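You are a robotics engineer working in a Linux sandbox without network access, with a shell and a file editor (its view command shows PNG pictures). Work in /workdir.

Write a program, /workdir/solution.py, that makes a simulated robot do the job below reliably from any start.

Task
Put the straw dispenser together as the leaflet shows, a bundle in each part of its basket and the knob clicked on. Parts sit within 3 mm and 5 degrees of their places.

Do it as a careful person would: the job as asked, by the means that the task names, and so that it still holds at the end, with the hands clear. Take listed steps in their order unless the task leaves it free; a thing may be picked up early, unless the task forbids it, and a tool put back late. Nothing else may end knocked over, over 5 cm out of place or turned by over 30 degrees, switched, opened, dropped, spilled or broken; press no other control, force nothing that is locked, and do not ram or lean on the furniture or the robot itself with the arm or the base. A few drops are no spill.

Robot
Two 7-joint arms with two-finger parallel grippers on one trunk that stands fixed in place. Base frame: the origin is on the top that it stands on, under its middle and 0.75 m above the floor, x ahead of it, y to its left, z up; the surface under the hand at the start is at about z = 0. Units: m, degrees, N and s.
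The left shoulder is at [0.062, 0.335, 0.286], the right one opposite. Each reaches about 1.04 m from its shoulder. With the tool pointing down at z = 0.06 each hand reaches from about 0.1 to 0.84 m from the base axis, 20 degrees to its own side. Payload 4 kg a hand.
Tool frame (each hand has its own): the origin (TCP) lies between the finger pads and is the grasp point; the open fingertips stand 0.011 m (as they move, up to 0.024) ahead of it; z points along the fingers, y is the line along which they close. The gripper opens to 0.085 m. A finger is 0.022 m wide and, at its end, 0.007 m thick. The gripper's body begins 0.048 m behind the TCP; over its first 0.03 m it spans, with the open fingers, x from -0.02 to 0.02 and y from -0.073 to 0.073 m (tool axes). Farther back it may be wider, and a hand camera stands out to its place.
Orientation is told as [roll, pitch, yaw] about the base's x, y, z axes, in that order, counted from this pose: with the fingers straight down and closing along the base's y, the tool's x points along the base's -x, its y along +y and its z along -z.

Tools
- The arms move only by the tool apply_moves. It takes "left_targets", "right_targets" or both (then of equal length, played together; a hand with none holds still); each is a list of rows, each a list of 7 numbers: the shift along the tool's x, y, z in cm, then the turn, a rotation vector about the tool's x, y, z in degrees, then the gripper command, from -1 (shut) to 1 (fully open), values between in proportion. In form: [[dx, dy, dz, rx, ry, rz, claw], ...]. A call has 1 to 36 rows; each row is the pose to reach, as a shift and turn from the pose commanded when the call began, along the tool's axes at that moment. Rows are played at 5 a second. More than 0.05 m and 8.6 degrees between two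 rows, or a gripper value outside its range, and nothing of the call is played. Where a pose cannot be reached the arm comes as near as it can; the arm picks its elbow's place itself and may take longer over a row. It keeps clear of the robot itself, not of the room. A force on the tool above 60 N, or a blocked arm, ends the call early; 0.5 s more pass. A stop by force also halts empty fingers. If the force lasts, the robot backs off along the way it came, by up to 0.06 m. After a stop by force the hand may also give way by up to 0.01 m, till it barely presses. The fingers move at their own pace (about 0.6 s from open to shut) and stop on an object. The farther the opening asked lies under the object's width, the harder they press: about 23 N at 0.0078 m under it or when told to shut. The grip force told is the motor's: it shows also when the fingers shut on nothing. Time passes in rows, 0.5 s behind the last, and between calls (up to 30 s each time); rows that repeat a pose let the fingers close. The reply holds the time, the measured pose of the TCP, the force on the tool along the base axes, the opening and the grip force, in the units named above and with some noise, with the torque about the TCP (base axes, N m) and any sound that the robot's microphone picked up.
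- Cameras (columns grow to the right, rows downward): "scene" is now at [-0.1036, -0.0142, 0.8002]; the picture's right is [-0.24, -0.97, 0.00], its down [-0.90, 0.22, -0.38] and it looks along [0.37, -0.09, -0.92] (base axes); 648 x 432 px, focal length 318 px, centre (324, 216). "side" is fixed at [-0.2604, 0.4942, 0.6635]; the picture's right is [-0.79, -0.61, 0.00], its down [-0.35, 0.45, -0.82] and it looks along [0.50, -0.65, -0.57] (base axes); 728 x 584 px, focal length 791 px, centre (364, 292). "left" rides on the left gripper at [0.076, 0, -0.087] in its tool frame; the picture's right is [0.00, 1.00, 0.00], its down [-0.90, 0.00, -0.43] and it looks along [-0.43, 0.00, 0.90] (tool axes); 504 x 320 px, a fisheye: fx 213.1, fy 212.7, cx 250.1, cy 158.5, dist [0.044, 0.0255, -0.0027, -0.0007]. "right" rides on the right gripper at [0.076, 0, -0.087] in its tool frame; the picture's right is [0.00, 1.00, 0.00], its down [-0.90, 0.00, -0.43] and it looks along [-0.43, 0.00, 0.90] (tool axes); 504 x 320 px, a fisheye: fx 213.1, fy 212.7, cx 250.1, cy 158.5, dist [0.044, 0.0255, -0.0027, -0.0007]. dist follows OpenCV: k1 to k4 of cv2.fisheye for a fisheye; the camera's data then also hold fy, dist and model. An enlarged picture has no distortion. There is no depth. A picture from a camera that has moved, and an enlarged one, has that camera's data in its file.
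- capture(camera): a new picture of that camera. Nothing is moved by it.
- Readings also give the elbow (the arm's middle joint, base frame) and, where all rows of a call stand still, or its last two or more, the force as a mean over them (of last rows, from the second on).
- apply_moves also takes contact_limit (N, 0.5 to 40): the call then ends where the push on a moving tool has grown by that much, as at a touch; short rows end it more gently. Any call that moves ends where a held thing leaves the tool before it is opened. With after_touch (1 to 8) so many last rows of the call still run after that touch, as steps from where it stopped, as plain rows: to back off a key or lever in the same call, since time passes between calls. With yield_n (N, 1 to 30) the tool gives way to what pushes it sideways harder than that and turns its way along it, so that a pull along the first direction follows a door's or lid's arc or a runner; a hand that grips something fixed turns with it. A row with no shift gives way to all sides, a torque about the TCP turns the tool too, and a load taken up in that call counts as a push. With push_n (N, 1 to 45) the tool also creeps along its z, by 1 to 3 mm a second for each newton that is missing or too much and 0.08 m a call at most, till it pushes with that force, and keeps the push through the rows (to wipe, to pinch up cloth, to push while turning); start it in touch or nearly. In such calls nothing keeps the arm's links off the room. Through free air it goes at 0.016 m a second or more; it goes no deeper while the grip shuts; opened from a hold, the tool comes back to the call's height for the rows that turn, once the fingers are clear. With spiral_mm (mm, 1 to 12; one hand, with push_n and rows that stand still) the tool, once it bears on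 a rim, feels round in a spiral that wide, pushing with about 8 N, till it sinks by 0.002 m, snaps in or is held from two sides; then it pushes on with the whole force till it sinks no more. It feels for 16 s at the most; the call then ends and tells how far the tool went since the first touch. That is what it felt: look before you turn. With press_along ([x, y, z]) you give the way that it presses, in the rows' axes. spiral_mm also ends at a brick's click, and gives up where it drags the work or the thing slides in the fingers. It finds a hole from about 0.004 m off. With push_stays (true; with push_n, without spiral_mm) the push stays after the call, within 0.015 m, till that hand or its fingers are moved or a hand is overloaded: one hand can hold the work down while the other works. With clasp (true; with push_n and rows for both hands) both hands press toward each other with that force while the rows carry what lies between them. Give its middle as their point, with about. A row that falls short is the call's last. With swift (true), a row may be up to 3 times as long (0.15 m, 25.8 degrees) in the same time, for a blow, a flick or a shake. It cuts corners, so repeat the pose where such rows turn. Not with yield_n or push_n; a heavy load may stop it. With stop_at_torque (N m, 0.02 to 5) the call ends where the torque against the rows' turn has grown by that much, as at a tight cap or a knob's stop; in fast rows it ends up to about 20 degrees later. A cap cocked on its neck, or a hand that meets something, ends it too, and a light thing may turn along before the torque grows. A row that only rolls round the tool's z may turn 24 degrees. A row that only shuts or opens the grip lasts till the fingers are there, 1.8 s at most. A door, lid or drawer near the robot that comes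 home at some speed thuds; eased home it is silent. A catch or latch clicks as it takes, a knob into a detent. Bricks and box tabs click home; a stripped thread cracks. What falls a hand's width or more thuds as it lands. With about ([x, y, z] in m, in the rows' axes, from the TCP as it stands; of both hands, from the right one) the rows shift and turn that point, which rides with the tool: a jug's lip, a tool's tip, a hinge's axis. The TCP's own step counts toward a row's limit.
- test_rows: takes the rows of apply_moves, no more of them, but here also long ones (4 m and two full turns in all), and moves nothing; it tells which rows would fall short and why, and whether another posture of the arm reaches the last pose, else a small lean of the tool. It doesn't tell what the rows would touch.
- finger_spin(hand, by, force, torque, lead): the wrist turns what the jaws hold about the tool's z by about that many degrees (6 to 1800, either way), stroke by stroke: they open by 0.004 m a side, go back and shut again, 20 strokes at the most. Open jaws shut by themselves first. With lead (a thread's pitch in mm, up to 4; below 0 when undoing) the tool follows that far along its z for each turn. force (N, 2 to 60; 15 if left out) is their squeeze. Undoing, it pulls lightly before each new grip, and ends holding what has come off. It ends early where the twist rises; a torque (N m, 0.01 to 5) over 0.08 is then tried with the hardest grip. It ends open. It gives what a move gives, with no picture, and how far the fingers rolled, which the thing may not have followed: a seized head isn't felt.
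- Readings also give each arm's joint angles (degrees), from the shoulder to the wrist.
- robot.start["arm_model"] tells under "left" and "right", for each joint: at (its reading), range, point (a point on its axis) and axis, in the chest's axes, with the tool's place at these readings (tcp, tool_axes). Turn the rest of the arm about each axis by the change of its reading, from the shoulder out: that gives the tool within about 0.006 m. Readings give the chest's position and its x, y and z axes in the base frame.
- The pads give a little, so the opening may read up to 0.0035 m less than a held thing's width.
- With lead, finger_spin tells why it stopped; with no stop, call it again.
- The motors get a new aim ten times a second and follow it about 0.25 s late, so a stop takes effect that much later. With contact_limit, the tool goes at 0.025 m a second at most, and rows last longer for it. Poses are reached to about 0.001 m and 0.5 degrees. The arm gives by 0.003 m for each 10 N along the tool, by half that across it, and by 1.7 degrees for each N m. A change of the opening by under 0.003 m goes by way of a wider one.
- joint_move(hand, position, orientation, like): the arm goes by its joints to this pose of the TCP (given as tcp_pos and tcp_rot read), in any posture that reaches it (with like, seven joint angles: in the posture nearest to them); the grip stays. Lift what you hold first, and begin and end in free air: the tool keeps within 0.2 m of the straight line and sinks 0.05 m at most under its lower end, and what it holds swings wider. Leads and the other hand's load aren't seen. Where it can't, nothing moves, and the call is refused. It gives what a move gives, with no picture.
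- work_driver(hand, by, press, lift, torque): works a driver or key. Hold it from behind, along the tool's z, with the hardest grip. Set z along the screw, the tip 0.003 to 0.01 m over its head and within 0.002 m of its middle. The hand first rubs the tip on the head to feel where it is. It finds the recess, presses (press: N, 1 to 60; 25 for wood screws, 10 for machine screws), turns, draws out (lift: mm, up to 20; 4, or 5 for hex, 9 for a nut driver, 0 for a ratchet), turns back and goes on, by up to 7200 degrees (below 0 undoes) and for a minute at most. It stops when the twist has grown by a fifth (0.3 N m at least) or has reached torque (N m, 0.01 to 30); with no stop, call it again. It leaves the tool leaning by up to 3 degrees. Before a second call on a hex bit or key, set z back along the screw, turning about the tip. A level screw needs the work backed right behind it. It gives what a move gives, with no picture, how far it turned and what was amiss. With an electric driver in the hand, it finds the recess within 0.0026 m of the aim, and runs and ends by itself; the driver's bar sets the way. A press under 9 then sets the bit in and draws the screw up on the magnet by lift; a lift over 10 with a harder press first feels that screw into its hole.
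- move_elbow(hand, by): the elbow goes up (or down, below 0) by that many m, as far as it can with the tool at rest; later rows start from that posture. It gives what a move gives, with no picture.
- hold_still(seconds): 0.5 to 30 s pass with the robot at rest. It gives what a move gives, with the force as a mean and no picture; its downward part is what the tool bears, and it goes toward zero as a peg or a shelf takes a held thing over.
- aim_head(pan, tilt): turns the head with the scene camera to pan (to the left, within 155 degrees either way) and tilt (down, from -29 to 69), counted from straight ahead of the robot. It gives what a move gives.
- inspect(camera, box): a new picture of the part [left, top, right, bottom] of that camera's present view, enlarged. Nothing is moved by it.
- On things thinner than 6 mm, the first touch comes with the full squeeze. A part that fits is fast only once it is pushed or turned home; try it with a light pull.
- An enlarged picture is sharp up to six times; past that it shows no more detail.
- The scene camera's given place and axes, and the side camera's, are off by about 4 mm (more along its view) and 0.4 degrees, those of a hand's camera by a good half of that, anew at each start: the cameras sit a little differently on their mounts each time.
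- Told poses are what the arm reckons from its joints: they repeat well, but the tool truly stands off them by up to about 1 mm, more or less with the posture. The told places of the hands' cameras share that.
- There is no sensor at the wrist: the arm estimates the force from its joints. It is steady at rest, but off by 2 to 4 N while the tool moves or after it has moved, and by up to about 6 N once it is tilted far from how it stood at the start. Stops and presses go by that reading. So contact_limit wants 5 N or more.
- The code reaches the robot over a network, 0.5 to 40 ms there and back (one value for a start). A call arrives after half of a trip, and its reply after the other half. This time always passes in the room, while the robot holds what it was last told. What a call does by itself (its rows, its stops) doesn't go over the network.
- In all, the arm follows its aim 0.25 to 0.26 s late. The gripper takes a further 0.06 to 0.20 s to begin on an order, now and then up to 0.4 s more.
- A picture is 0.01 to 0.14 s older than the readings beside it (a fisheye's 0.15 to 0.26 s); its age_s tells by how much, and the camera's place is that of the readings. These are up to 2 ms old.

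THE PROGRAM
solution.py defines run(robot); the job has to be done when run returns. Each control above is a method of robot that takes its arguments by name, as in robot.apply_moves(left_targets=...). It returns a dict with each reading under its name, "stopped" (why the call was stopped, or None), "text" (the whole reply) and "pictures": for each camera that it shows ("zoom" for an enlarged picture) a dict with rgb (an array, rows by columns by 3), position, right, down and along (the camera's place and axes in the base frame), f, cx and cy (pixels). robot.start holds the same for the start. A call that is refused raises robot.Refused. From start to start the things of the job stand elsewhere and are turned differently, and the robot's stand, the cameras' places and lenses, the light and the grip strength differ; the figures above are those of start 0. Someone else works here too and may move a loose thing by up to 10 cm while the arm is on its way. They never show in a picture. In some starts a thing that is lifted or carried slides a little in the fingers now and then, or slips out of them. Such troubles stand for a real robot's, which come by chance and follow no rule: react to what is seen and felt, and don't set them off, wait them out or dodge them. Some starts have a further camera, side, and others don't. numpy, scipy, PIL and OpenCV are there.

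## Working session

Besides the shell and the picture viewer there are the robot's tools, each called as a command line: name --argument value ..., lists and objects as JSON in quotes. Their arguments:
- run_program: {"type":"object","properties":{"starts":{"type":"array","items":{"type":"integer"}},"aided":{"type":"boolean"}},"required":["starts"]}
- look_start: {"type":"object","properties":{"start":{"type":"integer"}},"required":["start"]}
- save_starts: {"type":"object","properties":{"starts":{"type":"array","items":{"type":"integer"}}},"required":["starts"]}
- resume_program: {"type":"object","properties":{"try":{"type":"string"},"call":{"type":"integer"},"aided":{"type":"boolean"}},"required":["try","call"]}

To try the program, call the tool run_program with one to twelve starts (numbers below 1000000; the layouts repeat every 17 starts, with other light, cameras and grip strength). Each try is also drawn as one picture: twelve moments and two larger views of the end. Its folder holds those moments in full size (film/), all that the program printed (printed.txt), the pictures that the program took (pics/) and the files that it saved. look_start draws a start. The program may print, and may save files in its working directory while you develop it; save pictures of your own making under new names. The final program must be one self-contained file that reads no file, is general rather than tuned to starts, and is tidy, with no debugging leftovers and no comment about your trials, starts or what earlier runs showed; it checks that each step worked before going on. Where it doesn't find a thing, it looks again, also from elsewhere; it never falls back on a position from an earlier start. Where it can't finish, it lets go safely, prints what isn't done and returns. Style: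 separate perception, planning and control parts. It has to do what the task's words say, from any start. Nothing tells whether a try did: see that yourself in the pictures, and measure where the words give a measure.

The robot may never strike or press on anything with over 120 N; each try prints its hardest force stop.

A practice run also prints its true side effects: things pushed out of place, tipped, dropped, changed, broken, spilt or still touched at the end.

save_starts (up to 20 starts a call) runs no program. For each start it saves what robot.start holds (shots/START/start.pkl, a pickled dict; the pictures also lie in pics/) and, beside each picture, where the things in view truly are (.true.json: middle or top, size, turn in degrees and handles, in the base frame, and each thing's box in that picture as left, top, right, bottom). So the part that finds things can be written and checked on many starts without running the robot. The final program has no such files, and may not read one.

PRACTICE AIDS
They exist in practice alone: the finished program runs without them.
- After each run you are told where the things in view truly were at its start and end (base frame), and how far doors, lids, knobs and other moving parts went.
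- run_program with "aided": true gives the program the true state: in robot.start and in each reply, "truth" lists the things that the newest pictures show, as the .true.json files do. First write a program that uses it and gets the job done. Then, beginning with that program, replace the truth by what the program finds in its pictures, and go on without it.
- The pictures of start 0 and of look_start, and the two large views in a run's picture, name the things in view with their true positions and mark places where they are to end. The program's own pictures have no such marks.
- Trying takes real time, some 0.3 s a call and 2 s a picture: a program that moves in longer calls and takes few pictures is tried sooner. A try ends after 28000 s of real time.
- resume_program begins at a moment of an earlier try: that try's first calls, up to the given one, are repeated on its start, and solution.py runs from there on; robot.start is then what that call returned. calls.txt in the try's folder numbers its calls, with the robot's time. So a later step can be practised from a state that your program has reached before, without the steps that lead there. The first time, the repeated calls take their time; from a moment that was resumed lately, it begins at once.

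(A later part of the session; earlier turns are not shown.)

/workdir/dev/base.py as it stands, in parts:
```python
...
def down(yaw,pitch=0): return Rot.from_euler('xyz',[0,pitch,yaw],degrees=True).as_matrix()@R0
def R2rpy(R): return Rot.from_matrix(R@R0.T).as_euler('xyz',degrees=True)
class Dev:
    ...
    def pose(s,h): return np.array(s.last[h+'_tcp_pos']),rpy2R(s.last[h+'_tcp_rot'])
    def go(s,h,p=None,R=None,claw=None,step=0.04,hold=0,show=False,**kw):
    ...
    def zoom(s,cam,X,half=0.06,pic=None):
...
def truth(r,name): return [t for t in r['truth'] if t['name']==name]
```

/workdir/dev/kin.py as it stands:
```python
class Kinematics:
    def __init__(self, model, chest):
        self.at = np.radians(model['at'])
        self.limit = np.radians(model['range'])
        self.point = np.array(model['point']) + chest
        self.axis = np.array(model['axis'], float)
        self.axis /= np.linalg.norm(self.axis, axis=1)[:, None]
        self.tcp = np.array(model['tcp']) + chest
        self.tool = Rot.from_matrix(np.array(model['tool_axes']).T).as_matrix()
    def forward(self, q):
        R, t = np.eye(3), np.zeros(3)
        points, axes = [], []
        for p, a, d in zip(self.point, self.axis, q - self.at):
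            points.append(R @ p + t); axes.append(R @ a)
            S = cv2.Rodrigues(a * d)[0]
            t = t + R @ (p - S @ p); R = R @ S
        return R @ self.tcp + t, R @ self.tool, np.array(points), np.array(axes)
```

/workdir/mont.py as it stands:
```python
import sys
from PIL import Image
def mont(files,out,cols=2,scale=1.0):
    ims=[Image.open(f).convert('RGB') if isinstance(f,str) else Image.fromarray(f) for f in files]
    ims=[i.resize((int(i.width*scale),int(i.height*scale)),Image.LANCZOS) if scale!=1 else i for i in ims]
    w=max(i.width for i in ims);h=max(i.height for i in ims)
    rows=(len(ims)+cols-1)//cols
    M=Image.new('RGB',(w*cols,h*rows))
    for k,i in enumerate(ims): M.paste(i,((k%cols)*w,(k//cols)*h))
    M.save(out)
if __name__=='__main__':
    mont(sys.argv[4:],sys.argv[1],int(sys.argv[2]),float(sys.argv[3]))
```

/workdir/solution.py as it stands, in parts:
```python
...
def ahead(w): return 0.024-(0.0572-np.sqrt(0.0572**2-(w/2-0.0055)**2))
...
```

View /workdir/tmp/a.png

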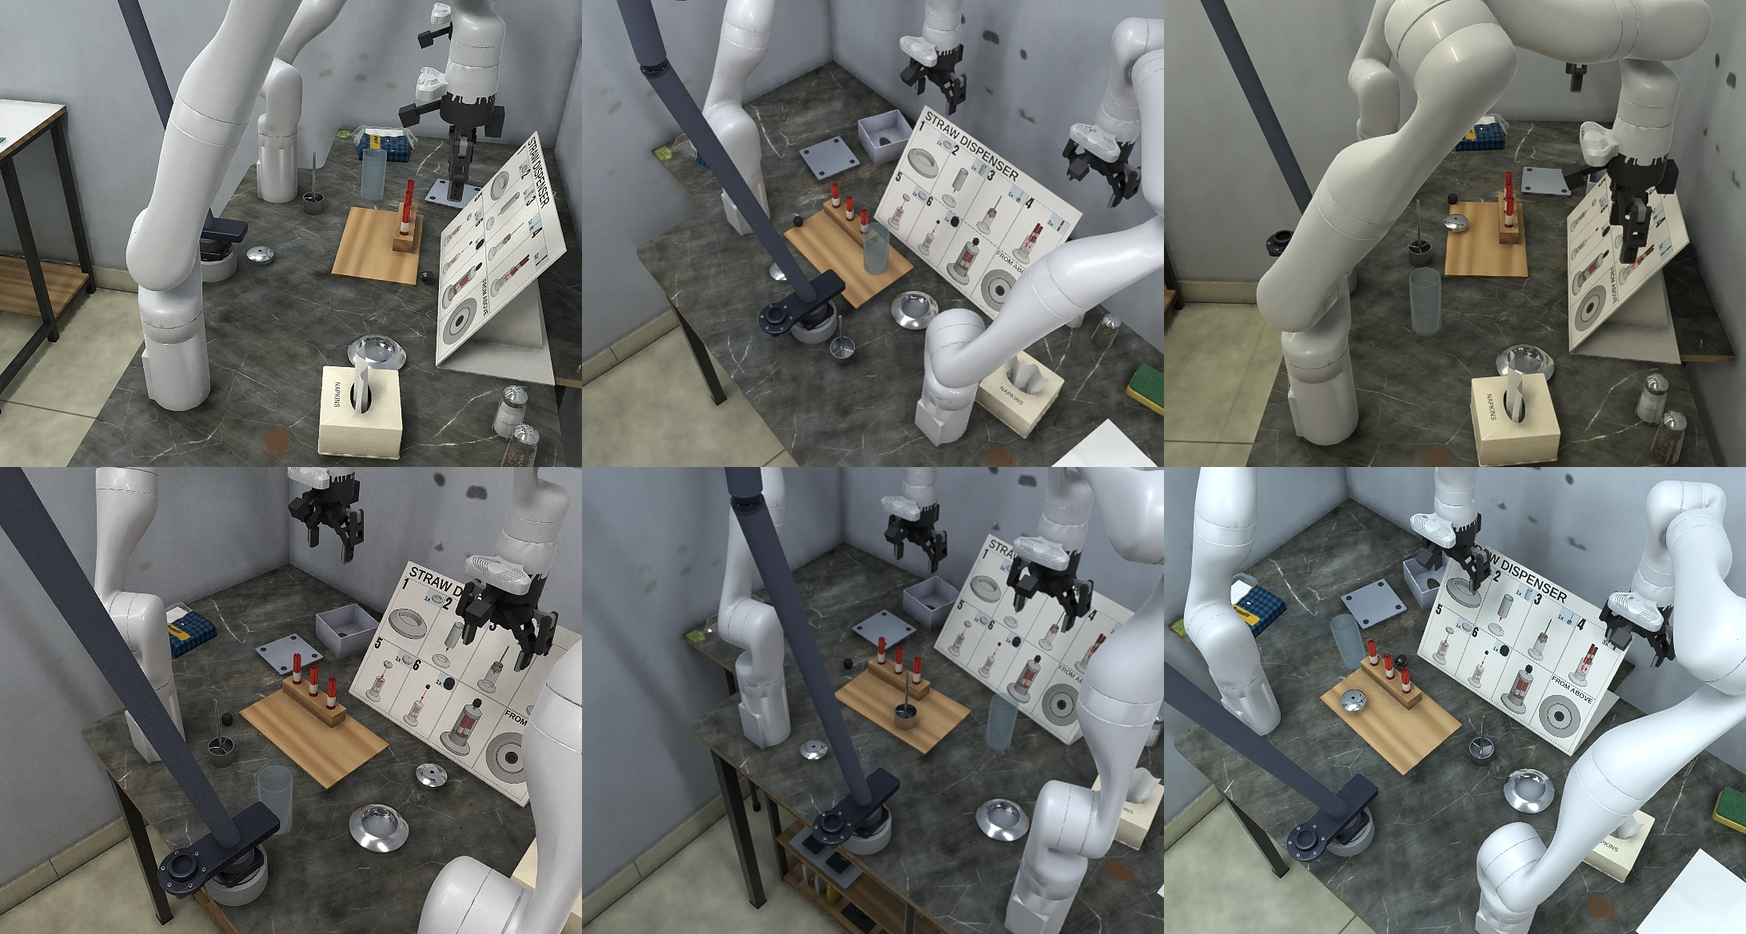

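```bash
cd /workdir; cat dev/base.py dev/kin.py - > solution.py <<'E'
def run(robot):
    d=Dev(robot); T=robot.start; h='right'
    side=T['pictures']['side']; out={}
    d.go('left',[0.35,0.5,0.35],down(0))
    az=np.degrees(np.arctan2(side['along'][1],side['along'][0]))
    p=np.array([0.33,-0.1,0.3])
    v=p-side['position']; az=np.degrees(np.arctan2(v[1],v[0])); el=np.degrees(np.arctan2(-v[2],np.hypot(v[0],v[1])))
    print(az,el,side['position'])
    # tool axis square to the line of sight
    Rt=Rot.from_euler('yz',[el,az],degrees=True).as_matrix()
    k=0
    for yaw,claw in ((-90,1),(-180,1),(-180,-1),(-180,-0.2)):
        d.go(h,p,Rt@down(yaw),claw=claw,hold=4)
        pp,R=d.pose(h)
        out[k]=(pp,R,d.zoom('side',pp-R[:,2]*0.11,0.16,side)); k+=1
    d.go(h,p,down(-90),claw=1)
    out['mast']=d.zoom('side',[0,0,0.1],0.13,side)
    d.zoom('side',truth(T,'lift knob')[0]['centre'],0.03,side)
    d.zoom('scene',truth(T,'lift knob')[0]['centre'],0.03)
    out['mast2']=d.zoom('scene',[0,0,0.1],0.13)
    pickle.dump(out,open('out.pkl','wb'))
    def test(P,R):
        p0,Ra=d.pose(h); rows=[]
        for q in P:
            rows.append([*(Ra.T@(np.array(q)-p0)*100),*Rot.from_matrix(Ra.T@R).as_rotvec(degrees=True),1])
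        return robot.test_rows(right_targets=[[float(x) for x in r] for r in rows])
    for z in (0.02,0.1,0.2,0.3):
        for yaw in (-180,-90):
            r=test([[0.2,0.0,z]]+[[x,0.0,z] for x in np.arange(0.18,-0.05,-0.01)],down(yaw))
            print(z,yaw,r['text'][:230])
    print(r.keys())
E
```

```text
(no output)
```

run_program --starts '[3]' --aided true

```text
start 3: the program ran to its end; ended at 12 s after 24 calls; force stops 0; side effects: none; picture: runs/006_start3/film.png
truly, at the start (base frame, m): dispenser foot middle [0.36, -0.186, 0.011], turned 122.0 degrees; clear straw jar middle [0.286, 0.369, 0.059], turned 18.0 degrees; lift basket middle [0.159, 0.271, 0.076], turned 97.0 degrees; straw bundle middle [0.378, 0.261, 0.059], turned -90.0 degrees; straw bundle middle [0.378, 0.209, 0.059], turned -90.0 degrees; straw bundle middle [0.377, 0.157, 0.059], turned -90.0 degrees; domed lid middle [0.089, 0.051, 0.011], turned -93.0 degrees; lift knob middle [0.435, 0.052, 0.012], turned 98.0 degrees; straw dispenser leaflet middle [0.555, 0.021, 0.133], turned -90.0 degrees; napkin box base middle [0.484, 0.404, 0.007], turned -104.0 degrees; napkin box middle [0.631, 0.343, 0.03], turned -110.0 degrees; straw board middle [0.329, 0.161, 0.02], turned -90.0 degrees; standing paper napkin middle [0.349, -0.34, 0.09], its own corners [[0.348, -0.308, 0.04], [0.353, -0.372, 0.04], [0.355, -0.382, 0.138], [0.342, -0.298, 0.138]], 8% lying open; salt shaker middle [0.57, -0.3, 0.044], turned -90.0 degrees; full napkin box middle [0.35, -0.34, 0.035], turned -82.0 degrees; boxed napkin stack middle [0.35, -0.34, 0.022]
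truly, at the end (base frame, m): dispenser foot middle [0.36, -0.186, 0.011], turned 122.0 degrees; clear straw jar middle [0.286, 0.369, 0.059], turned 18.0 degrees; lift basket middle [0.159, 0.271, 0.076], turned 97.0 degrees; straw bundle middle [0.378, 0.261, 0.059], turned -90.0 degrees; straw bundle middle [0.378, 0.209, 0.059], turned -90.0 degrees; straw bundle middle [0.377, 0.157, 0.059], turned -90.0 degrees; domed lid middle [0.089, 0.051, 0.011], turned -93.0 degrees; lift knob middle [0.435, 0.052, 0.012], turned 98.0 degrees; standing paper napkin middle [0.349, -0.34, 0.09], its own corners [[0.348, -0.308, 0.04], [0.353, -0.372, 0.04], [0.355, -0.382, 0.138], [0.342, -0.298, 0.138]], 8% lying open; straw dispenser leaflet middle [0.555, 0.021, 0.133], turned -90.0 degrees; full napkin box middle [0.35, -0.34, 0.035], turned -82.0 degrees; napkin wrapper middle [0.288, 0.638, 0.019]; boxed napkin stack middle [0.35, -0.34, 0.022]; napkin stack middle [0.285, 0.646, 0.017]; napkin box base middle [0.484, 0.404, 0.007], turned -104.0 degrees; full napkin box base middle [0.35, -0.34, 0.007], turned -82.0 degrees
0.5 -0.1  0.5] deg [-0.1 -0.1 -0. ] F [0.2, -0.2, 0.9] w 0.0851 None []
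94.32337213021731 28.0318987875994 [ 0.3986 -1.0074  0.7845]
go right [ 0.33 -0.1   0.3 ] err mm [ 0.5 -0.1  0.7] deg [ 0.03  0.   -0.02] F [-2.0, 0.2, 1.3] w 0.0851 None []
go right [ 0.33 -0.1   0.3 ] err mm [-0.3  0.  -0.5] deg [0.03 0.09 0.13] F [-1.9, 1.4, 0.2] w 0.0851 None []
go right [ 0.33 -0.1   0.3 ] err mm [-0.3  0.  -0.6] deg [0.03 0.09 0.13] F [-1.9, 0.3, -0.9] w 0.0 None []
go right [ 0.33 -0.1   0.3 ] err mm [ 0.3 -0.2  0.4] deg [ 0.04 -0.17 -0.23] F [-1.3, 1.2, 0.5] w 0.034 None []
go right [ 0.33 -0.1   0.3 ] err mm [0.2 0.2 0.2] deg [-0.1 -0.1  0.1] F [-0.9, 0.8, -0.5] w 0.0851 None []
0.02 -180 right hand would fall short: row 13, 14, 15, 16, 17, 18, 19, 20, 21, 22, 23, 24 (row 13: the arm would meet the robot's body; short by 0.004 m and 0.0 degrees; no clear posture reaches the last pose from here)
0.02 -90 right hand would fall short: row 9, 10, 11, 12, 13, 14, 15, 16, 17, 18, 19, 20, 21, 22, 23, 24 (row 9: the arm would meet the robot's body; short by 0.004 m and 0.0 degrees; no clear posture reaches the last pose from here)
0.1 -180 right hand would fall short: row 16, 17, 18, 19, 20, 21, 22, 23, 24 (row 16: the arm would meet the robot's body; short by 0.011 m and 0.0 degrees; no clear posture reaches the last pose from here)
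0.1 -90 right hand would fall short: row 12, 13, 14, 15, 16, 17, 18, 19, 20, 21, 22, 23, 24 (row 12: the arm would meet the robot's body; short by 0.004 m and 0.0 degrees; no clear posture reaches the last pose from here)
0.2 -180 right hand would fall short: row 18, 19, 20, 21, 22, 23, 24 (row 18: the arm would meet the robot's body; short by 0.006 m and 0.0 degrees; no clear posture reaches the last pose from here)
0.2 -90 right hand would fall short: row 15, 16, 17, 18, 19, 20, 21, 22, 23, 24 (row 15: the arm would meet the robot's body; short by 0.009 m and 0.0 degrees; no clear posture reaches the last pose from here)
0.3 -180 right hand would fall short: row 21, 22, 23, 24 (row 21: the arm would meet the robot's body; short by 0.011 m and 0.0 degrees; no clear posture reaches the last pose from here; it does with the tool turned by [-21.0, 21.0, 0.0] d
0.3 -90 right hand would fall short: row 17, 18, 19, 20, 21, 22, 23, 24 (row 17: the arm would meet the robot's body; short by 0.004 m and 0.0 degrees; no clear posture reaches the last pose from here)
dict_keys(['stopped', 'text', 'right hand would fall short', 'truth', 'pictures'])
```

```bash
cd /workdir; cat > tmp/t.py <<'E'
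import pickle,numpy as np,cv2,sys
sys.path.insert(0,'.')
from mont import mont
from PIL import Image
o=pickle.load(open('runs/006_start3/out.pkl','rb'))
def pr(z,X):
    v=np.array(X)-z['position']; return (z['cx']+z['f']*(v@z['right'])/(v@z['along']), z['cy']+z['f']*(v@z['down'])/(v@z['along']))
ims=[]
for k in range(4):
    p,R,z=o[k]; im=(255*(z['rgb']/255.)**0.6).astype(np.uint8).copy(); a=R[:,1] if k else R[:,0]
    if k==0: a=R[:,0] if abs(R[:,0]@z['right'])>0.7 else R[:,1]
    else: a=R[:,0] if abs(R[:,0]@z['right'])>0.7 else R[:,1]
    print(k,abs(R[:,0]@z['right']))
    for u in np.arange(-0.12,0.121,0.02):
        for w in np.arange(-0.26,0.041,0.02):
            q=pr(z,p+a*u+R[:,2]*w); cv2.circle(im,(int(round(q[0])),int(round(q[1]))),2 if abs(u)<1e-6 or abs(w*10-round(w*10))<1e-6 else 1,(255,0,0) if u>=-1e-6 else (0,160,0),-1)
    ims.append(im[:,140:590])
mont(ims,'tmp/a.png',4)
ims=[]
for k in('mast','mast2'):
    z=o[k]; im=(255*(z['rgb']/255.)**0.6).astype(np.uint8).copy()
    for u in np.arange(-0.12,0.121,0.02):
        for w in np.arange(0,0.25,0.02):
            q=pr(z,[u,0,w] if k=='mast' else [u,w-0.12,0.1]); cv2.circle(im,(int(round(q[0])),int(round(q[1]))),2 if abs(u)<1e-6 or abs(w*10-round(w*10))<1e-6 else 1,(255,0,0),-1)
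    ims.append(im)
import glob
f=sorted(glob.glob('runs/006_start3/pics/*zoom.png'))
ims+= [(255*(np.array(Image.open(x))/255.)**0.6).astype(np.uint8) for x in f[5:7]]
mont(ims,'tmp/b.png',2,0.9)
E
python3 tmp/t.py
```

```text
0 0.98898550531042
1 0.12768375809496907
2 0.12768375809496907
3 0.13530303817101932
```

View /workdir/tmp/a.png

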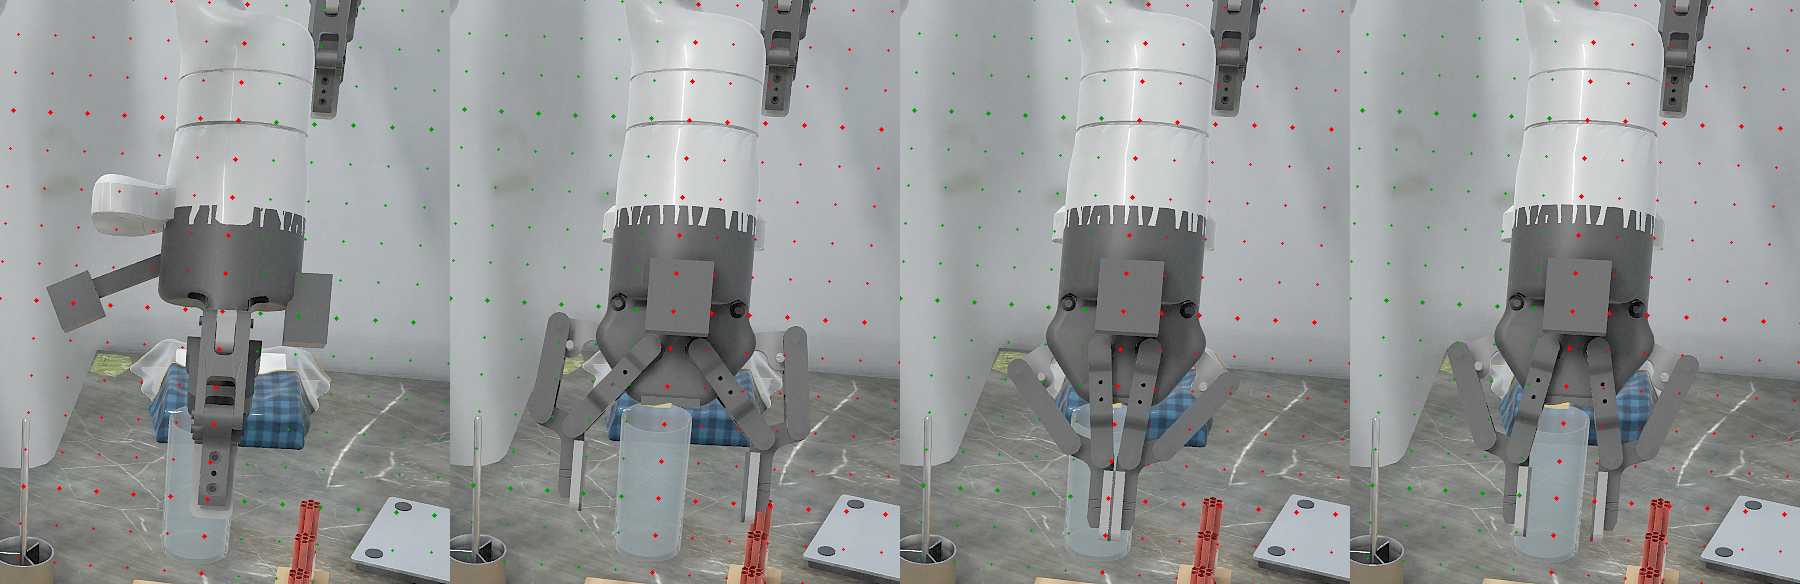

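View /workdir/tmp/b.png

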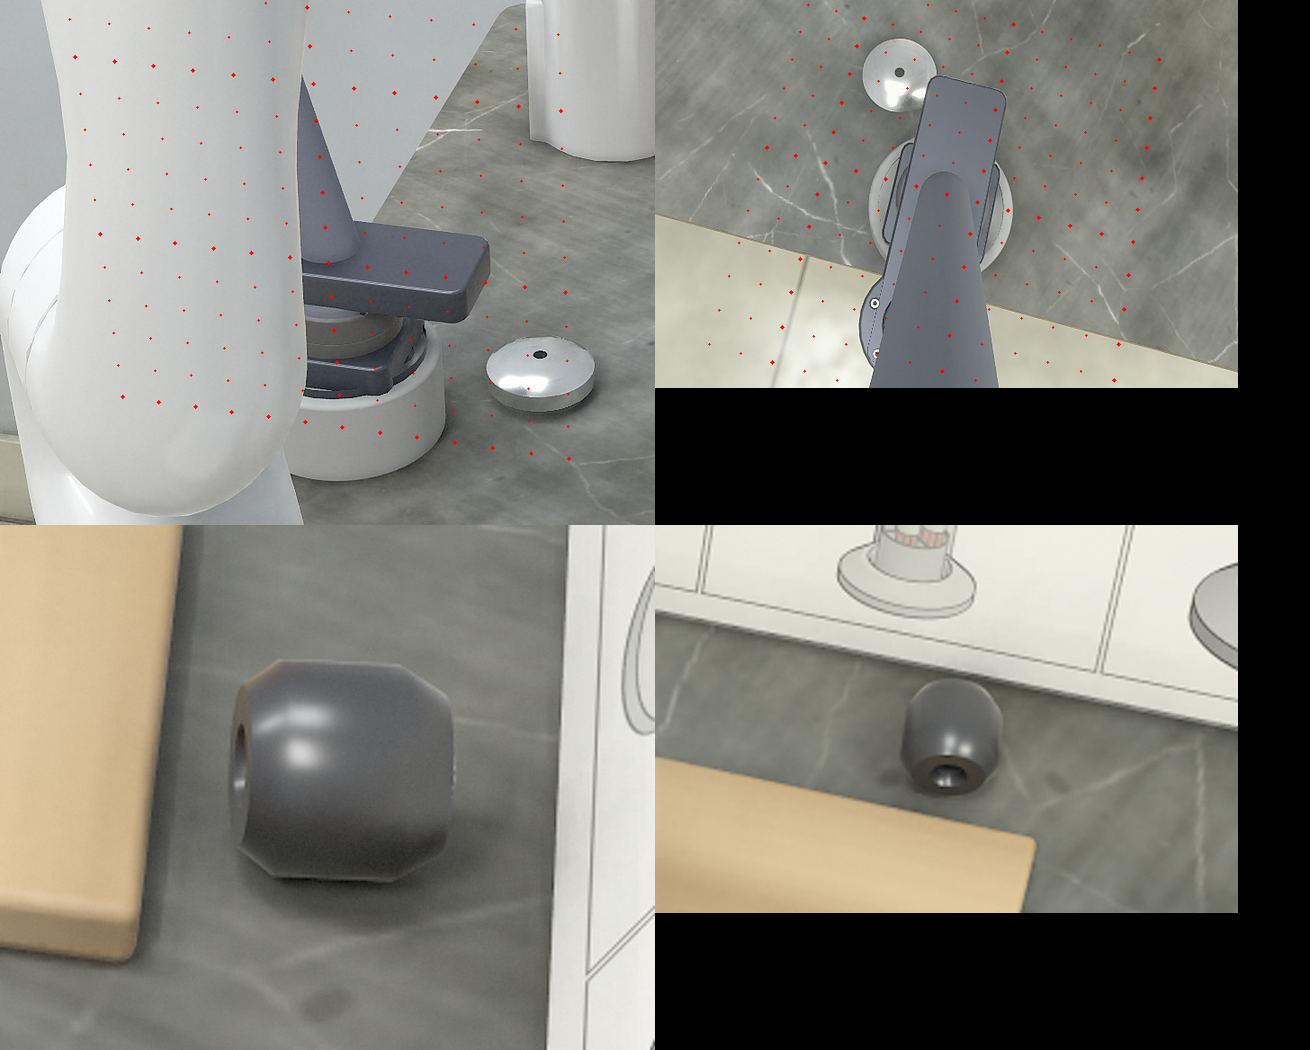

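```bash
cd /workdir
cat > dev/k0.py <<'E'
UP = np.array([0.0, 0.0, 1.0])
FINGERS_DOWN = np.diag([-1.0, 1.0, -1.0])
def unit(v):
    return v / np.maximum(np.linalg.norm(v, axis=-1, keepdims=True), 1e-12)
class Reach:
    def __init__(self, model, chest):
        point = np.array(model['point']) + chest
        self.shoulder = np.array([point[0][0], np.sign(point[0][1])*0.335, point[1][2]])
        self.upper, self.fore, self.hand = 0.4208,0.3143,0.3094
    def arm(self, p, z):
        wrist = p - self.hand * z
        span = wrist - self.shoulder
        d = np.linalg.norm(span); u = span / d
        a = np.clip((self.upper**2 - self.fore**2 + d*d) / (2*d), -self.upper, self.upper)
        elbow = self.shoulder + a*u + np.sqrt(self.upper**2 - a*a) * unit(UP - u[2]*u)
        return elbow, wrist
    def frame(self, p, z, twist):
        elbow, wrist = self.arm(p, z)
        y = unit(np.cross(z, wrist - elbow)); x = np.cross(y, z)
        return np.c_[x, y, z] @ Rot.from_euler('z', twist, degrees=True).as_matrix()
    def twist(self, p, R):
        M = self.frame(p, R[:,2], 0).T @ R
        return np.degrees(np.arctan2(M[1,0], M[0,0]))
def ik(K,p,R,q,iters=60):
    q=np.array(q,float)
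    for _ in range(iters):
        p0,Ra,P,A=K.forward(q)
        e=np.r_[p-p0,Rot.from_matrix(R@Ra.T).as_rotvec()*0.3]
        J=np.r_[np.cross(A,p0-P).T,A.T*0.3]; J[:,[2]]=0
        q+=np.clip(J.T@np.linalg.solve(J@J.T+1e-4*np.eye(6),e),-0.3,0.3)
    return q
E
cat dev/base.py dev/kin.py dev/k0.py - > tmp/t.py <<'E'
np.set_printoptions(precision=3,suppress=True,linewidth=150)
for s in (0,1,3,8,9,11):
  st=pickle.load(open(f'shots/{s}/start.pkl','rb'))
  for h,sg in(('left',1),('right',-1)):
    K=Kinematics(st['arm_model'][h],np.array(st['chest position'])); Rc=Reach(st['arm_model'][h],np.array(st['chest position']))
    p=np.array([0.33,sg*0.25,0.4]); 
    q0=np.radians(st[h+'_joint angles'])
    R=Rc.frame(p,-UP,np.sign(q0[6])*sg*90)
    q=ik(K,p,R,np.radians([0,10,0,80,0,90,np.sign(q0[6])*90]))
    P=np.array([K.forward(q0+(q-q0)*t)[0] for t in np.linspace(0,1,11)])
    print(s,h,np.degrees(q).round(),P.min(0),P.max(0))
E
python3 tmp/t.py
```

```text
0 left [16. -4.  0. 94.  0. 91. 91.] [0.33  0.077 0.337] [0.369 0.25  0.4  ]
0 right [16. -4.  0. 94.  0. 91. 91.] [ 0.33  -0.25   0.294] [ 0.489 -0.237  0.4  ]
1 left [16. -4.  0. 94. -0. 91. 91.] [0.33  0.091 0.261] [0.451 0.25  0.4  ]
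1 right [16. -4.  0. 94.  0. 91. 91.] [ 0.321 -0.293  0.331] [ 0.362 -0.25   0.414]
3 left [16. -4.  0. 94.  0. 91. 91.] [0.33  0.25  0.297] [0.454 0.3   0.4  ]
3 right [16. -4.  0. 94.  0. 91. 91.] [ 0.33  -0.25   0.309] [ 0.45  -0.093  0.4  ]
8 left [ 16.  -4.   0.  94.  -0.  91. -89.] [0.33  0.25  0.267] [0.498 0.363 0.4  ]
8 right [16. -4.  0. 94. -0. 91. 91.] [ 0.33 -0.25  0.29] [ 0.536 -0.091  0.4  ]
9 left [16. -4.  0. 94. -0. 91. 91.] [0.325 0.246 0.349] [0.389 0.274 0.431]
9 right [16. -4.  0. 94. -0. 91. 91.] [ 0.33  -0.25   0.322] [ 0.448 -0.1    0.4  ]
11 left [16. -4.  0. 94. -0. 91. 91.] [ 0.33  -0.003  0.308] [0.543 0.25  0.402]
11 right [ 16.  -4.   0.  94.   0.  91. -89.] [ 0.33 -0.56  0.35] [ 0.392 -0.25   0.4  ]
```

```bash
cd /workdir; cat > dev/e0.py <<'E'
def ahead(w): return 0.024-(0.0572-np.sqrt(0.0572**2-(w/2-0.0055)**2))
def cl(w): return float(np.clip(w/0.085*2-1,-1,1))
class Exp(Dev):
    def __init__(s,robot):
        super().__init__(robot); T=s.T=robot.start; s.side=T['pictures']['side']
        s.reach={h:Reach(T['arm_model'][h],np.array(T['chest position'])) for h in('left','right')}
        s.K={h:Kinematics(T['arm_model'][h],np.array(T['chest position'])) for h in('left','right')}
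        s.cmd={h:Dev.pose(s,h) for h in('left','right')}
    def home(s,h,p=None):
        sg=1 if h=='left' else -1; q7=np.sign(s.last[h+'_joint angles'][6])*90
        p=np.array([0.33,sg*0.45,0.4] if p is None else p); R=s.reach[h].frame(p,-UP,q7*sg)
        q=ik(s.K[h],p,R,np.radians([0,10,0,80,0,90,q7]))
        s.last=s.r.joint_move(hand=h,position=p.tolist(),orientation=R2rpy(R).tolist(),like=np.degrees(q).tolist()); s.cmd[h]=(p,R)
    def to(s,h,p=None,R=None,claw=None,step=0.035,hold=0,quiet=False,**kw):
        p0,Ra=s.cmd[h]; Rc=s.reach[h]
        p=p0 if p is None else np.array(p,float); R=Ra if R is None else R
        if claw is not None: s.claw[h]=claw
        t0,t1=Rc.twist(p0,Ra),Rc.twist(p,R)
        same=np.allclose(R,Ra,atol=1e-2)
        n=int(max(1,np.ceil(np.linalg.norm(p-p0)/step)))
        while True:
            poses=[]
            for k in range(1,n+1):
                q=p0+(p-p0)*k/n; z=unit(Ra[:,2]+(R[:,2]-Ra[:,2])*k/n)
                poses.append((q,R if same else Rc.frame(q,z,t0+(t1-t0)*k/n)))
            if max(Rot.from_matrix(a[1].T@b[1]).magnitude() for a,b in zip([(p0,Ra)]+poses,poses))<np.radians(8): break
            n+=1
        poses+=[poses[-1]]*hold
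        for i in range(0,len(poses),20 if not same else 36):
            p0,Ra=s.cmd[h]; ch=poses[i:i+(20 if not same else 36)]
            rows=[[float(v) for v in [*(Ra.T@(q-p0)*100),*Rot.from_matrix(Ra.T@Q).as_rotvec(degrees=True),s.claw[h]]] for q,Q in ch]
            s.last=s.r.apply_moves(**{h+'_targets':rows},**kw); s.cmd[h]=ch[-1]
            if s.last['stopped']: break
        p1,R1=s.pose(h)
        ex=[l for l in s.last['text'].split('\n') if not l.startswith(('left_','right_','chest','head','time','left j','right j'))]
        if not quiet or ex: print(h[0],np.round(p1,4),'e',np.round((p1-p)*1000,1),np.round(Rot.from_matrix(R1@R.T).as_rotvec(degrees=True),1),'F',s.last[h+'_contact_force'],'w',s.last[h+'_gripper_width'],'q37',s.last[h+'_joint angles'][2::4],s.last['stopped'] or '',ex or '')
        if s.last['stopped'] or 'push_n' in kw or 'yield_n' in kw: s.cmd[h]=(p1,R1 if 'yield_n' in kw else R)
        return s.last
    def shot(s,X,half=0.09): return s.zoom('side',X,half,s.side)
    def tr(s,*names):
        r=s.r.capture(camera='scene')
        print('    ',[(t['name'].split()[-1],t['centre'],t['yaw'],t['tilt']) for t in r['truth'] if any(t['name'].endswith(n) for n in names)])
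        return r
    def pick(s,h,a,z,w,R,zs=0.3):
        s.to(h,P(a,zs),R,claw=cl(w),quiet=True)
        s.to(h,P(a,z+0.02),R,quiet=True)
        s.to(h,P(a,z),R,step=0.01,hold=1)
        s.to(h,claw=-1,hold=3)
        s.to(h,P(a,zs),R,quiet=True)
    def inhand(s,h,z=0.04,half=0.06):
        p,R=s.pose(h); return s.zoom(h,p+R[:,2]*z,half)
P=lambda a,z:np.array([a[0],a[1],z])
E
cat dev/base.py dev/kin.py dev/k0.py dev/e0.py - > solution.py <<'E'
def run(robot):
    d=Exp(robot); T=robot.start; h='left'
    d.home('right',[0.25,-0.6,0.4]); d.home('left',[0.33,0.25,0.4])
    c=lambda n:np.array(truth(T,n)[0]['centre'])
    foot=c('dispenser foot'); jar=c('clear straw jar'); bas=c('lift basket'); lid=c('domed lid'); knob=c('lift knob')
    R=down(90)
    d.to(h,P(jar,0.3),R)
    for k in range(4): d.to(h,P(jar,0.3)+[0.0005*k,0,0],R)
    d.pick(h,jar,0.108,0.085,R)
    d.to(h,P(foot,0.3),R,quiet=True); d.to(h,P(foot,0.14),R,hold=2); d.inhand(h,0.04,0.08)
    d.to(h,P(foot,0.10),R,step=0.004,contact_limit=8)
    d.shot(foot,0.06);d.tr('jar','foot')
    d.to(h,hold=8,push_n=20);d.tr('jar','foot')
    d.to(h,claw=1,hold=2); d.to(h,P(foot,0.3),R);d.tr('jar','foot')
    d.pick(h,bas,0.15,0.04,R,zs=0.33)
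    d.to(h,P(foot,0.33),R,quiet=True); d.to(h,P(foot,0.285),R,hold=2); d.inhand(h,0.08,0.08)
    d.to(h,P(foot,0.14),R,step=0.005,contact_limit=8)
    d.shot(foot+[0,0,0.07],0.1);d.tr('jar','foot','basket')
    d.to(h,claw=cl(0.03),hold=2); d.to(h,P(foot,0.22),R);d.tr('jar','foot','basket')
    d.to(h,P(foot,0.22)-R[:,0]*0.06,R,claw=1,hold=2); d.zoom(h,P(foot,0.06),0.05)
    d.to(h,P(foot,0.22),R,hold=2); d.zoom(h,P(foot,0.1),0.06)
E
```

```text
(no output)
```

run_program --starts '[8]' --aided true

```text
start 8: the program ran to its end; ended at 59 s after 46 calls; force stops 0; side effects: none; picture: runs/007_start8/film.png
truly, at the start (base frame, m): dispenser foot middle [0.268, -0.188, 0.011], turned -93.0 degrees; clear straw jar middle [0.267, -0.07, 0.059], turned -155.0 degrees; lift basket middle [0.134, 0.1, 0.076], turned 56.0 degrees; straw bundle middle [0.358, 0.265, 0.059], turned -90.0 degrees; straw bundle middle [0.358, 0.213, 0.059], turned -90.0 degrees; straw bundle middle [0.358, 0.161, 0.059], turned -90.0 degrees; domed lid middle [0.237, 0.266, 0.019], turned 155.0 degrees; lift knob middle [0.184, -0.096, 0.012], turned -133.0 degrees; straw dispenser leaflet middle [0.534, -0.006, 0.133], turned -86.0 degrees; napkin box base middle [0.466, 0.384, 0.007], turned -83.0 degrees; napkin box middle [0.624, 0.378, 0.03], turned -90.0 degrees; salt shaker middle [0.57, -0.3, 0.044], turned -90.0 degrees; straw board middle [0.31, 0.165, 0.02], turned -90.0 degrees; standing paper napkin middle [0.349, -0.34, 0.09], its own corners [[0.348, -0.308, 0.04], [0.353, -0.372, 0.04], [0.355, -0.382, 0.138], [0.342, -0.298, 0.138]], 8% lying open; pepper shaker middle [0.58, -0.37, 0.044], turned -90.0 degrees; full napkin box middle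 [0.35, -0.34, 0.035], turned -82.0 degrees
truly, at the end (base frame, m): dispenser foot middle [0.268, -0.188, 0.011], turned -93.0 degrees; clear straw jar middle [0.268, -0.188, 0.067], turned -155.0 degrees; lift basket middle [0.268, -0.187, 0.088], turned 56.0 degrees; straw bundle middle [0.358, 0.265, 0.059], turned -90.0 degrees; straw bundle middle [0.358, 0.213, 0.059], turned -90.0 degrees; straw bundle middle [0.358, 0.161, 0.059], turned -90.0 degrees; domed lid middle [0.237, 0.266, 0.019], turned 155.0 degrees; lift knob middle [0.184, -0.096, 0.012], turned -133.0 degrees; standing paper napkin middle [0.349, -0.34, 0.09], its own corners [[0.348, -0.308, 0.04], [0.353, -0.372, 0.04], [0.355, -0.382, 0.138], [0.342, -0.298, 0.138]], 8% lying open; full napkin box middle [0.35, -0.34, 0.035], turned -82.0 degrees; boxed napkin stack middle [0.35, -0.34, 0.022]; full napkin box base middle [0.35, -0.34, 0.007], turned -82.0 degrees; straw dispenser leaflet middle [0.534, -0.006, 0.133], turned -86.0 degrees; salt shaker middle [0.57, -0.3, 0.044], turned -90.0 degrees; pepper shaker middle [0.58, -0.37, 0.044], turned -90.0 degrees; spray bottle trigger middle [0.602, -0.695, 0.225], turned to -0.0 degrees (shut 0.0, open 20.0)
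truly, parts that move: spray bottle trigger turns from 0 (shut) to 20 (open) degrees: -0 at the start, -0 to -0 on the way, -0 at the end
3 16.2] [-0.1  0.1  0.1] F [0.8, -0.4, 0.6] w 0.0559 q37 [-24.5, 7.4] stopped in row 10 (left hand): the force on the tool changed by as much as was asked; the commanded pose now lies on the row's line, as far along as the tool got ["stopped in row 10 (left hand): the force on the tool changed by as much as was asked; the commanded pose now lies on the row's line, as far along as the tool got"]
     [('foot', [0.268, -0.188, 0.011], -93.0, 0), ('jar', [0.268, -0.188, 0.067], -155.0, 0)]
l [ 0.2682 -0.1895  0.1158] e [ 0.6 -1.2 -0.4] [-0.6 -0.1  0. ] F [-1.4, 6.3, 17.5] w 0.0559 q37 [-24.5, 7.4]  
     [('foot', [0.268, -0.188, 0.011], -93.0, 0), ('jar', [0.269, -0.189, 0.067], -155.0, 0)]
l [ 0.2681 -0.1895  0.1161] e [-0.1  0.   0.3] [-0.6 -0.1  0. ] F [1.6, -0.2, -1.3] w 0.0851 q37 [-24.5, 7.4]  
l [ 0.268  -0.1862  0.2885] e [  0.    1.8 -11.5] [-0.1 -0.1  0. ] F [-1.1, 1.2, 0.6] w 0.0851 q37 [-26.6, 11.7]  
     [('foot', [0.268, -0.188, 0.011], -93.0, 0), ('jar', [0.268, -0.189, 0.067], -155.0, 0)]
l [0.1336 0.101  0.1377] e [ -0.4   1.  -12.3] [0.  0.1 0. ] F [0.3, 0.0, 0.9] w 0.0403 q37 [-32.1, 8.0]  
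l [0.1336 0.101  0.1376] e [ -0.4   1.  -12.4] [0.  0.1 0. ] F [0.0, 0.6, 1.8] w 0.0059 q37 [-32.1, 7.9]  
l [ 0.2678 -0.1865  0.2724] e [ -0.2   1.5 -12.6] [0.  0.1 0. ] F [-0.5, 0.5, -1.4] w 0.0059 q37 [-29.3, 10.3]  
l [ 0.268  -0.1867  0.1498] e [0.  1.3 9.8] [-0.1  0.1 -0. ] F [-0.1, 0.6, 1.1] w 0.0059 q37 [-27.2, 7.4] stopped in row 27 (left hand): the force on the tool changed by as much as was asked; the commanded pose now lies on the row's line, as far along as the tool got ["stopped in row 27 (left hand): the force on the tool changed by as much as was asked; the commanded pose now lies on the row's line, as far along as the tool got"]
     [('foot', [0.268, -0.188, 0.011], -93.0, 0), ('jar', [0.268, -0.188, 0.067], -155.0, 0), ('basket', [0.268, -0.188, 0.088], 56.0, 0)]
l [ 0.2681 -0.1867  0.1497] e [ 0.1  0.  -0.1] [-0.1  0.1 -0. ] F [0.6, 0.0, 1.0] w 0.03 q37 [-27.2, 7.4]  
l [ 0.2674 -0.1879  0.22  ] e [-0.6  0.1  0. ] [-0.1  0.1 -0.1] F [1.8, 1.1, -0.3] w 0.03 q37 [-28.2, 9.3]  
     [('foot', [0.268, -0.188, 0.011], -93.0, 0), ('jar', [0.268, -0.188, 0.067], -155.0, 0), ('basket', [0.268, -0.187, 0.088], 56.0, 0)]
l [ 0.2673 -0.1276  0.2201] e [-0.7  0.4  0.1] [ 0.   0.  -0.1] F [1.2, 1.2, -0.5] w 0.0851 q37 [-29.4, 10.9]  
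l [ 0.268  -0.1879  0.2196] e [ 0.   0.1 -0.4] [ 0.1  0.1 -0.1] F [-0.6, -0.6, -1.4] w 0.0851 q37 [-27.9, 9.4]
```

```bash
cd /workdir; R=$(ls -d runs/* | tail -1); cut -c1-300 $R/printed.txt | head -16; python3 mont.py tmp/a.png 3 0.8 $R/pics/*zoom.png; wc -l $R/calls.txt
```

```text
l [ 0.267  -0.0704  0.2994] e [ 0.  -0.4 -0.6] [ 0.1  0.1 -0.1] F [0.4, 1.3, -0.2] w 0.0851 q37 [-30.0, 17.1]  
l [ 0.2673 -0.0701  0.2998] e [ 0.3 -0.1 -0.2] [-0.1  0.1  0.1] F [-0.2, 0.8, -0.2] w 0.0851 q37 [-30.0, 17.1]  
l [ 0.2673 -0.0701  0.2999] e [-0.2 -0.1 -0.1] [-0.1 -0.   0.1] F [-0.5, 0.8, -0.6] w 0.0851 q37 [-30.0, 17.1]  
l [ 0.2682 -0.0698  0.3   ] e [0.2 0.2 0. ] [-0.1  0.1  0.1] F [0.2, 1.7, 0.3] w 0.0851 q37 [-29.9, 17.2]  
l [ 0.2681 -0.0699  0.2998] e [-0.4  0.1 -0.2] [-0.1  0.1  0.1] F [0.4, 1.5, 0.5] w 0.0851 q37 [-29.9, 17.2]  
l [ 0.2672 -0.07    0.1076] e [ 0.2  0.  -0.4] [-0.1  0.1  0.1] F [1.2, -0.2, 1.5] w 0.0851 q37 [-24.9, 10.0]  
l [ 0.2672 -0.0701  0.1079] e [ 0.2 -0.1 -0.1] [-0.1  0.1  0.1] F [0.7, 0.7, 0.6] w 0.0559 q37 [-24.9, 10.0]  
l [ 0.2679 -0.1877  0.1396] e [-0.1  0.3 -0.4] [-0.1  0.1  0.1] F [0.1, 1.1, 0.4] w 0.0559 q37 [-25.2, 8.0]  
l [ 0.2676 -0.1883  0.1162] e [-0.4 -0.3 16.2] [-0.1  0.1  0.1] F [0.8, -0.4, 0.6] w 0.0559 q37 [-24.5, 7.4] stopped in row 10 (left hand): the force on the tool changed by as much as was asked; the commanded pose now lies on the row's line, as far along as the tool got ["stopped in row 10 (left han
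     [('foot', [0.268, -0.188, 0.011], -93.0, 0), ('jar', [0.268, -0.188, 0.067], -155.0, 0)]
l [ 0.2682 -0.1895  0.1158] e [ 0.6 -1.2 -0.4] [-0.6 -0.1  0. ] F [-1.4, 6.3, 17.5] w 0.0559 q37 [-24.5, 7.4]  
     [('foot', [0.268, -0.188, 0.011], -93.0, 0), ('jar', [0.269, -0.189, 0.067], -155.0, 0)]
l [ 0.2681 -0.1895  0.1161] e [-0.1  0.   0.3] [-0.6 -0.1  0. ] F [1.6, -0.2, -1.3] w 0.0851 q37 [-24.5, 7.4]  
l [ 0.268  -0.1862  0.2885] e [  0.    1.8 -11.5] [-0.1 -0.1  0. ] F [-1.1, 1.2, 0.6] w 0.0851 q37 [-26.6, 11.7]  
     [('foot', [0.268, -0.188, 0.011], -93.0, 0), ('jar', [0.268, -0.189, 0.067], -155.0, 0)]
l [0.1336 0.101  0.1377] e [ -0.4   1.  -12.3] [0.  0.1 0. ] F [0.3, 0.0, 0.9] w 0.0403 q37 [-32.1, 8.0]  
46 runs/007_start8/calls.txt
```

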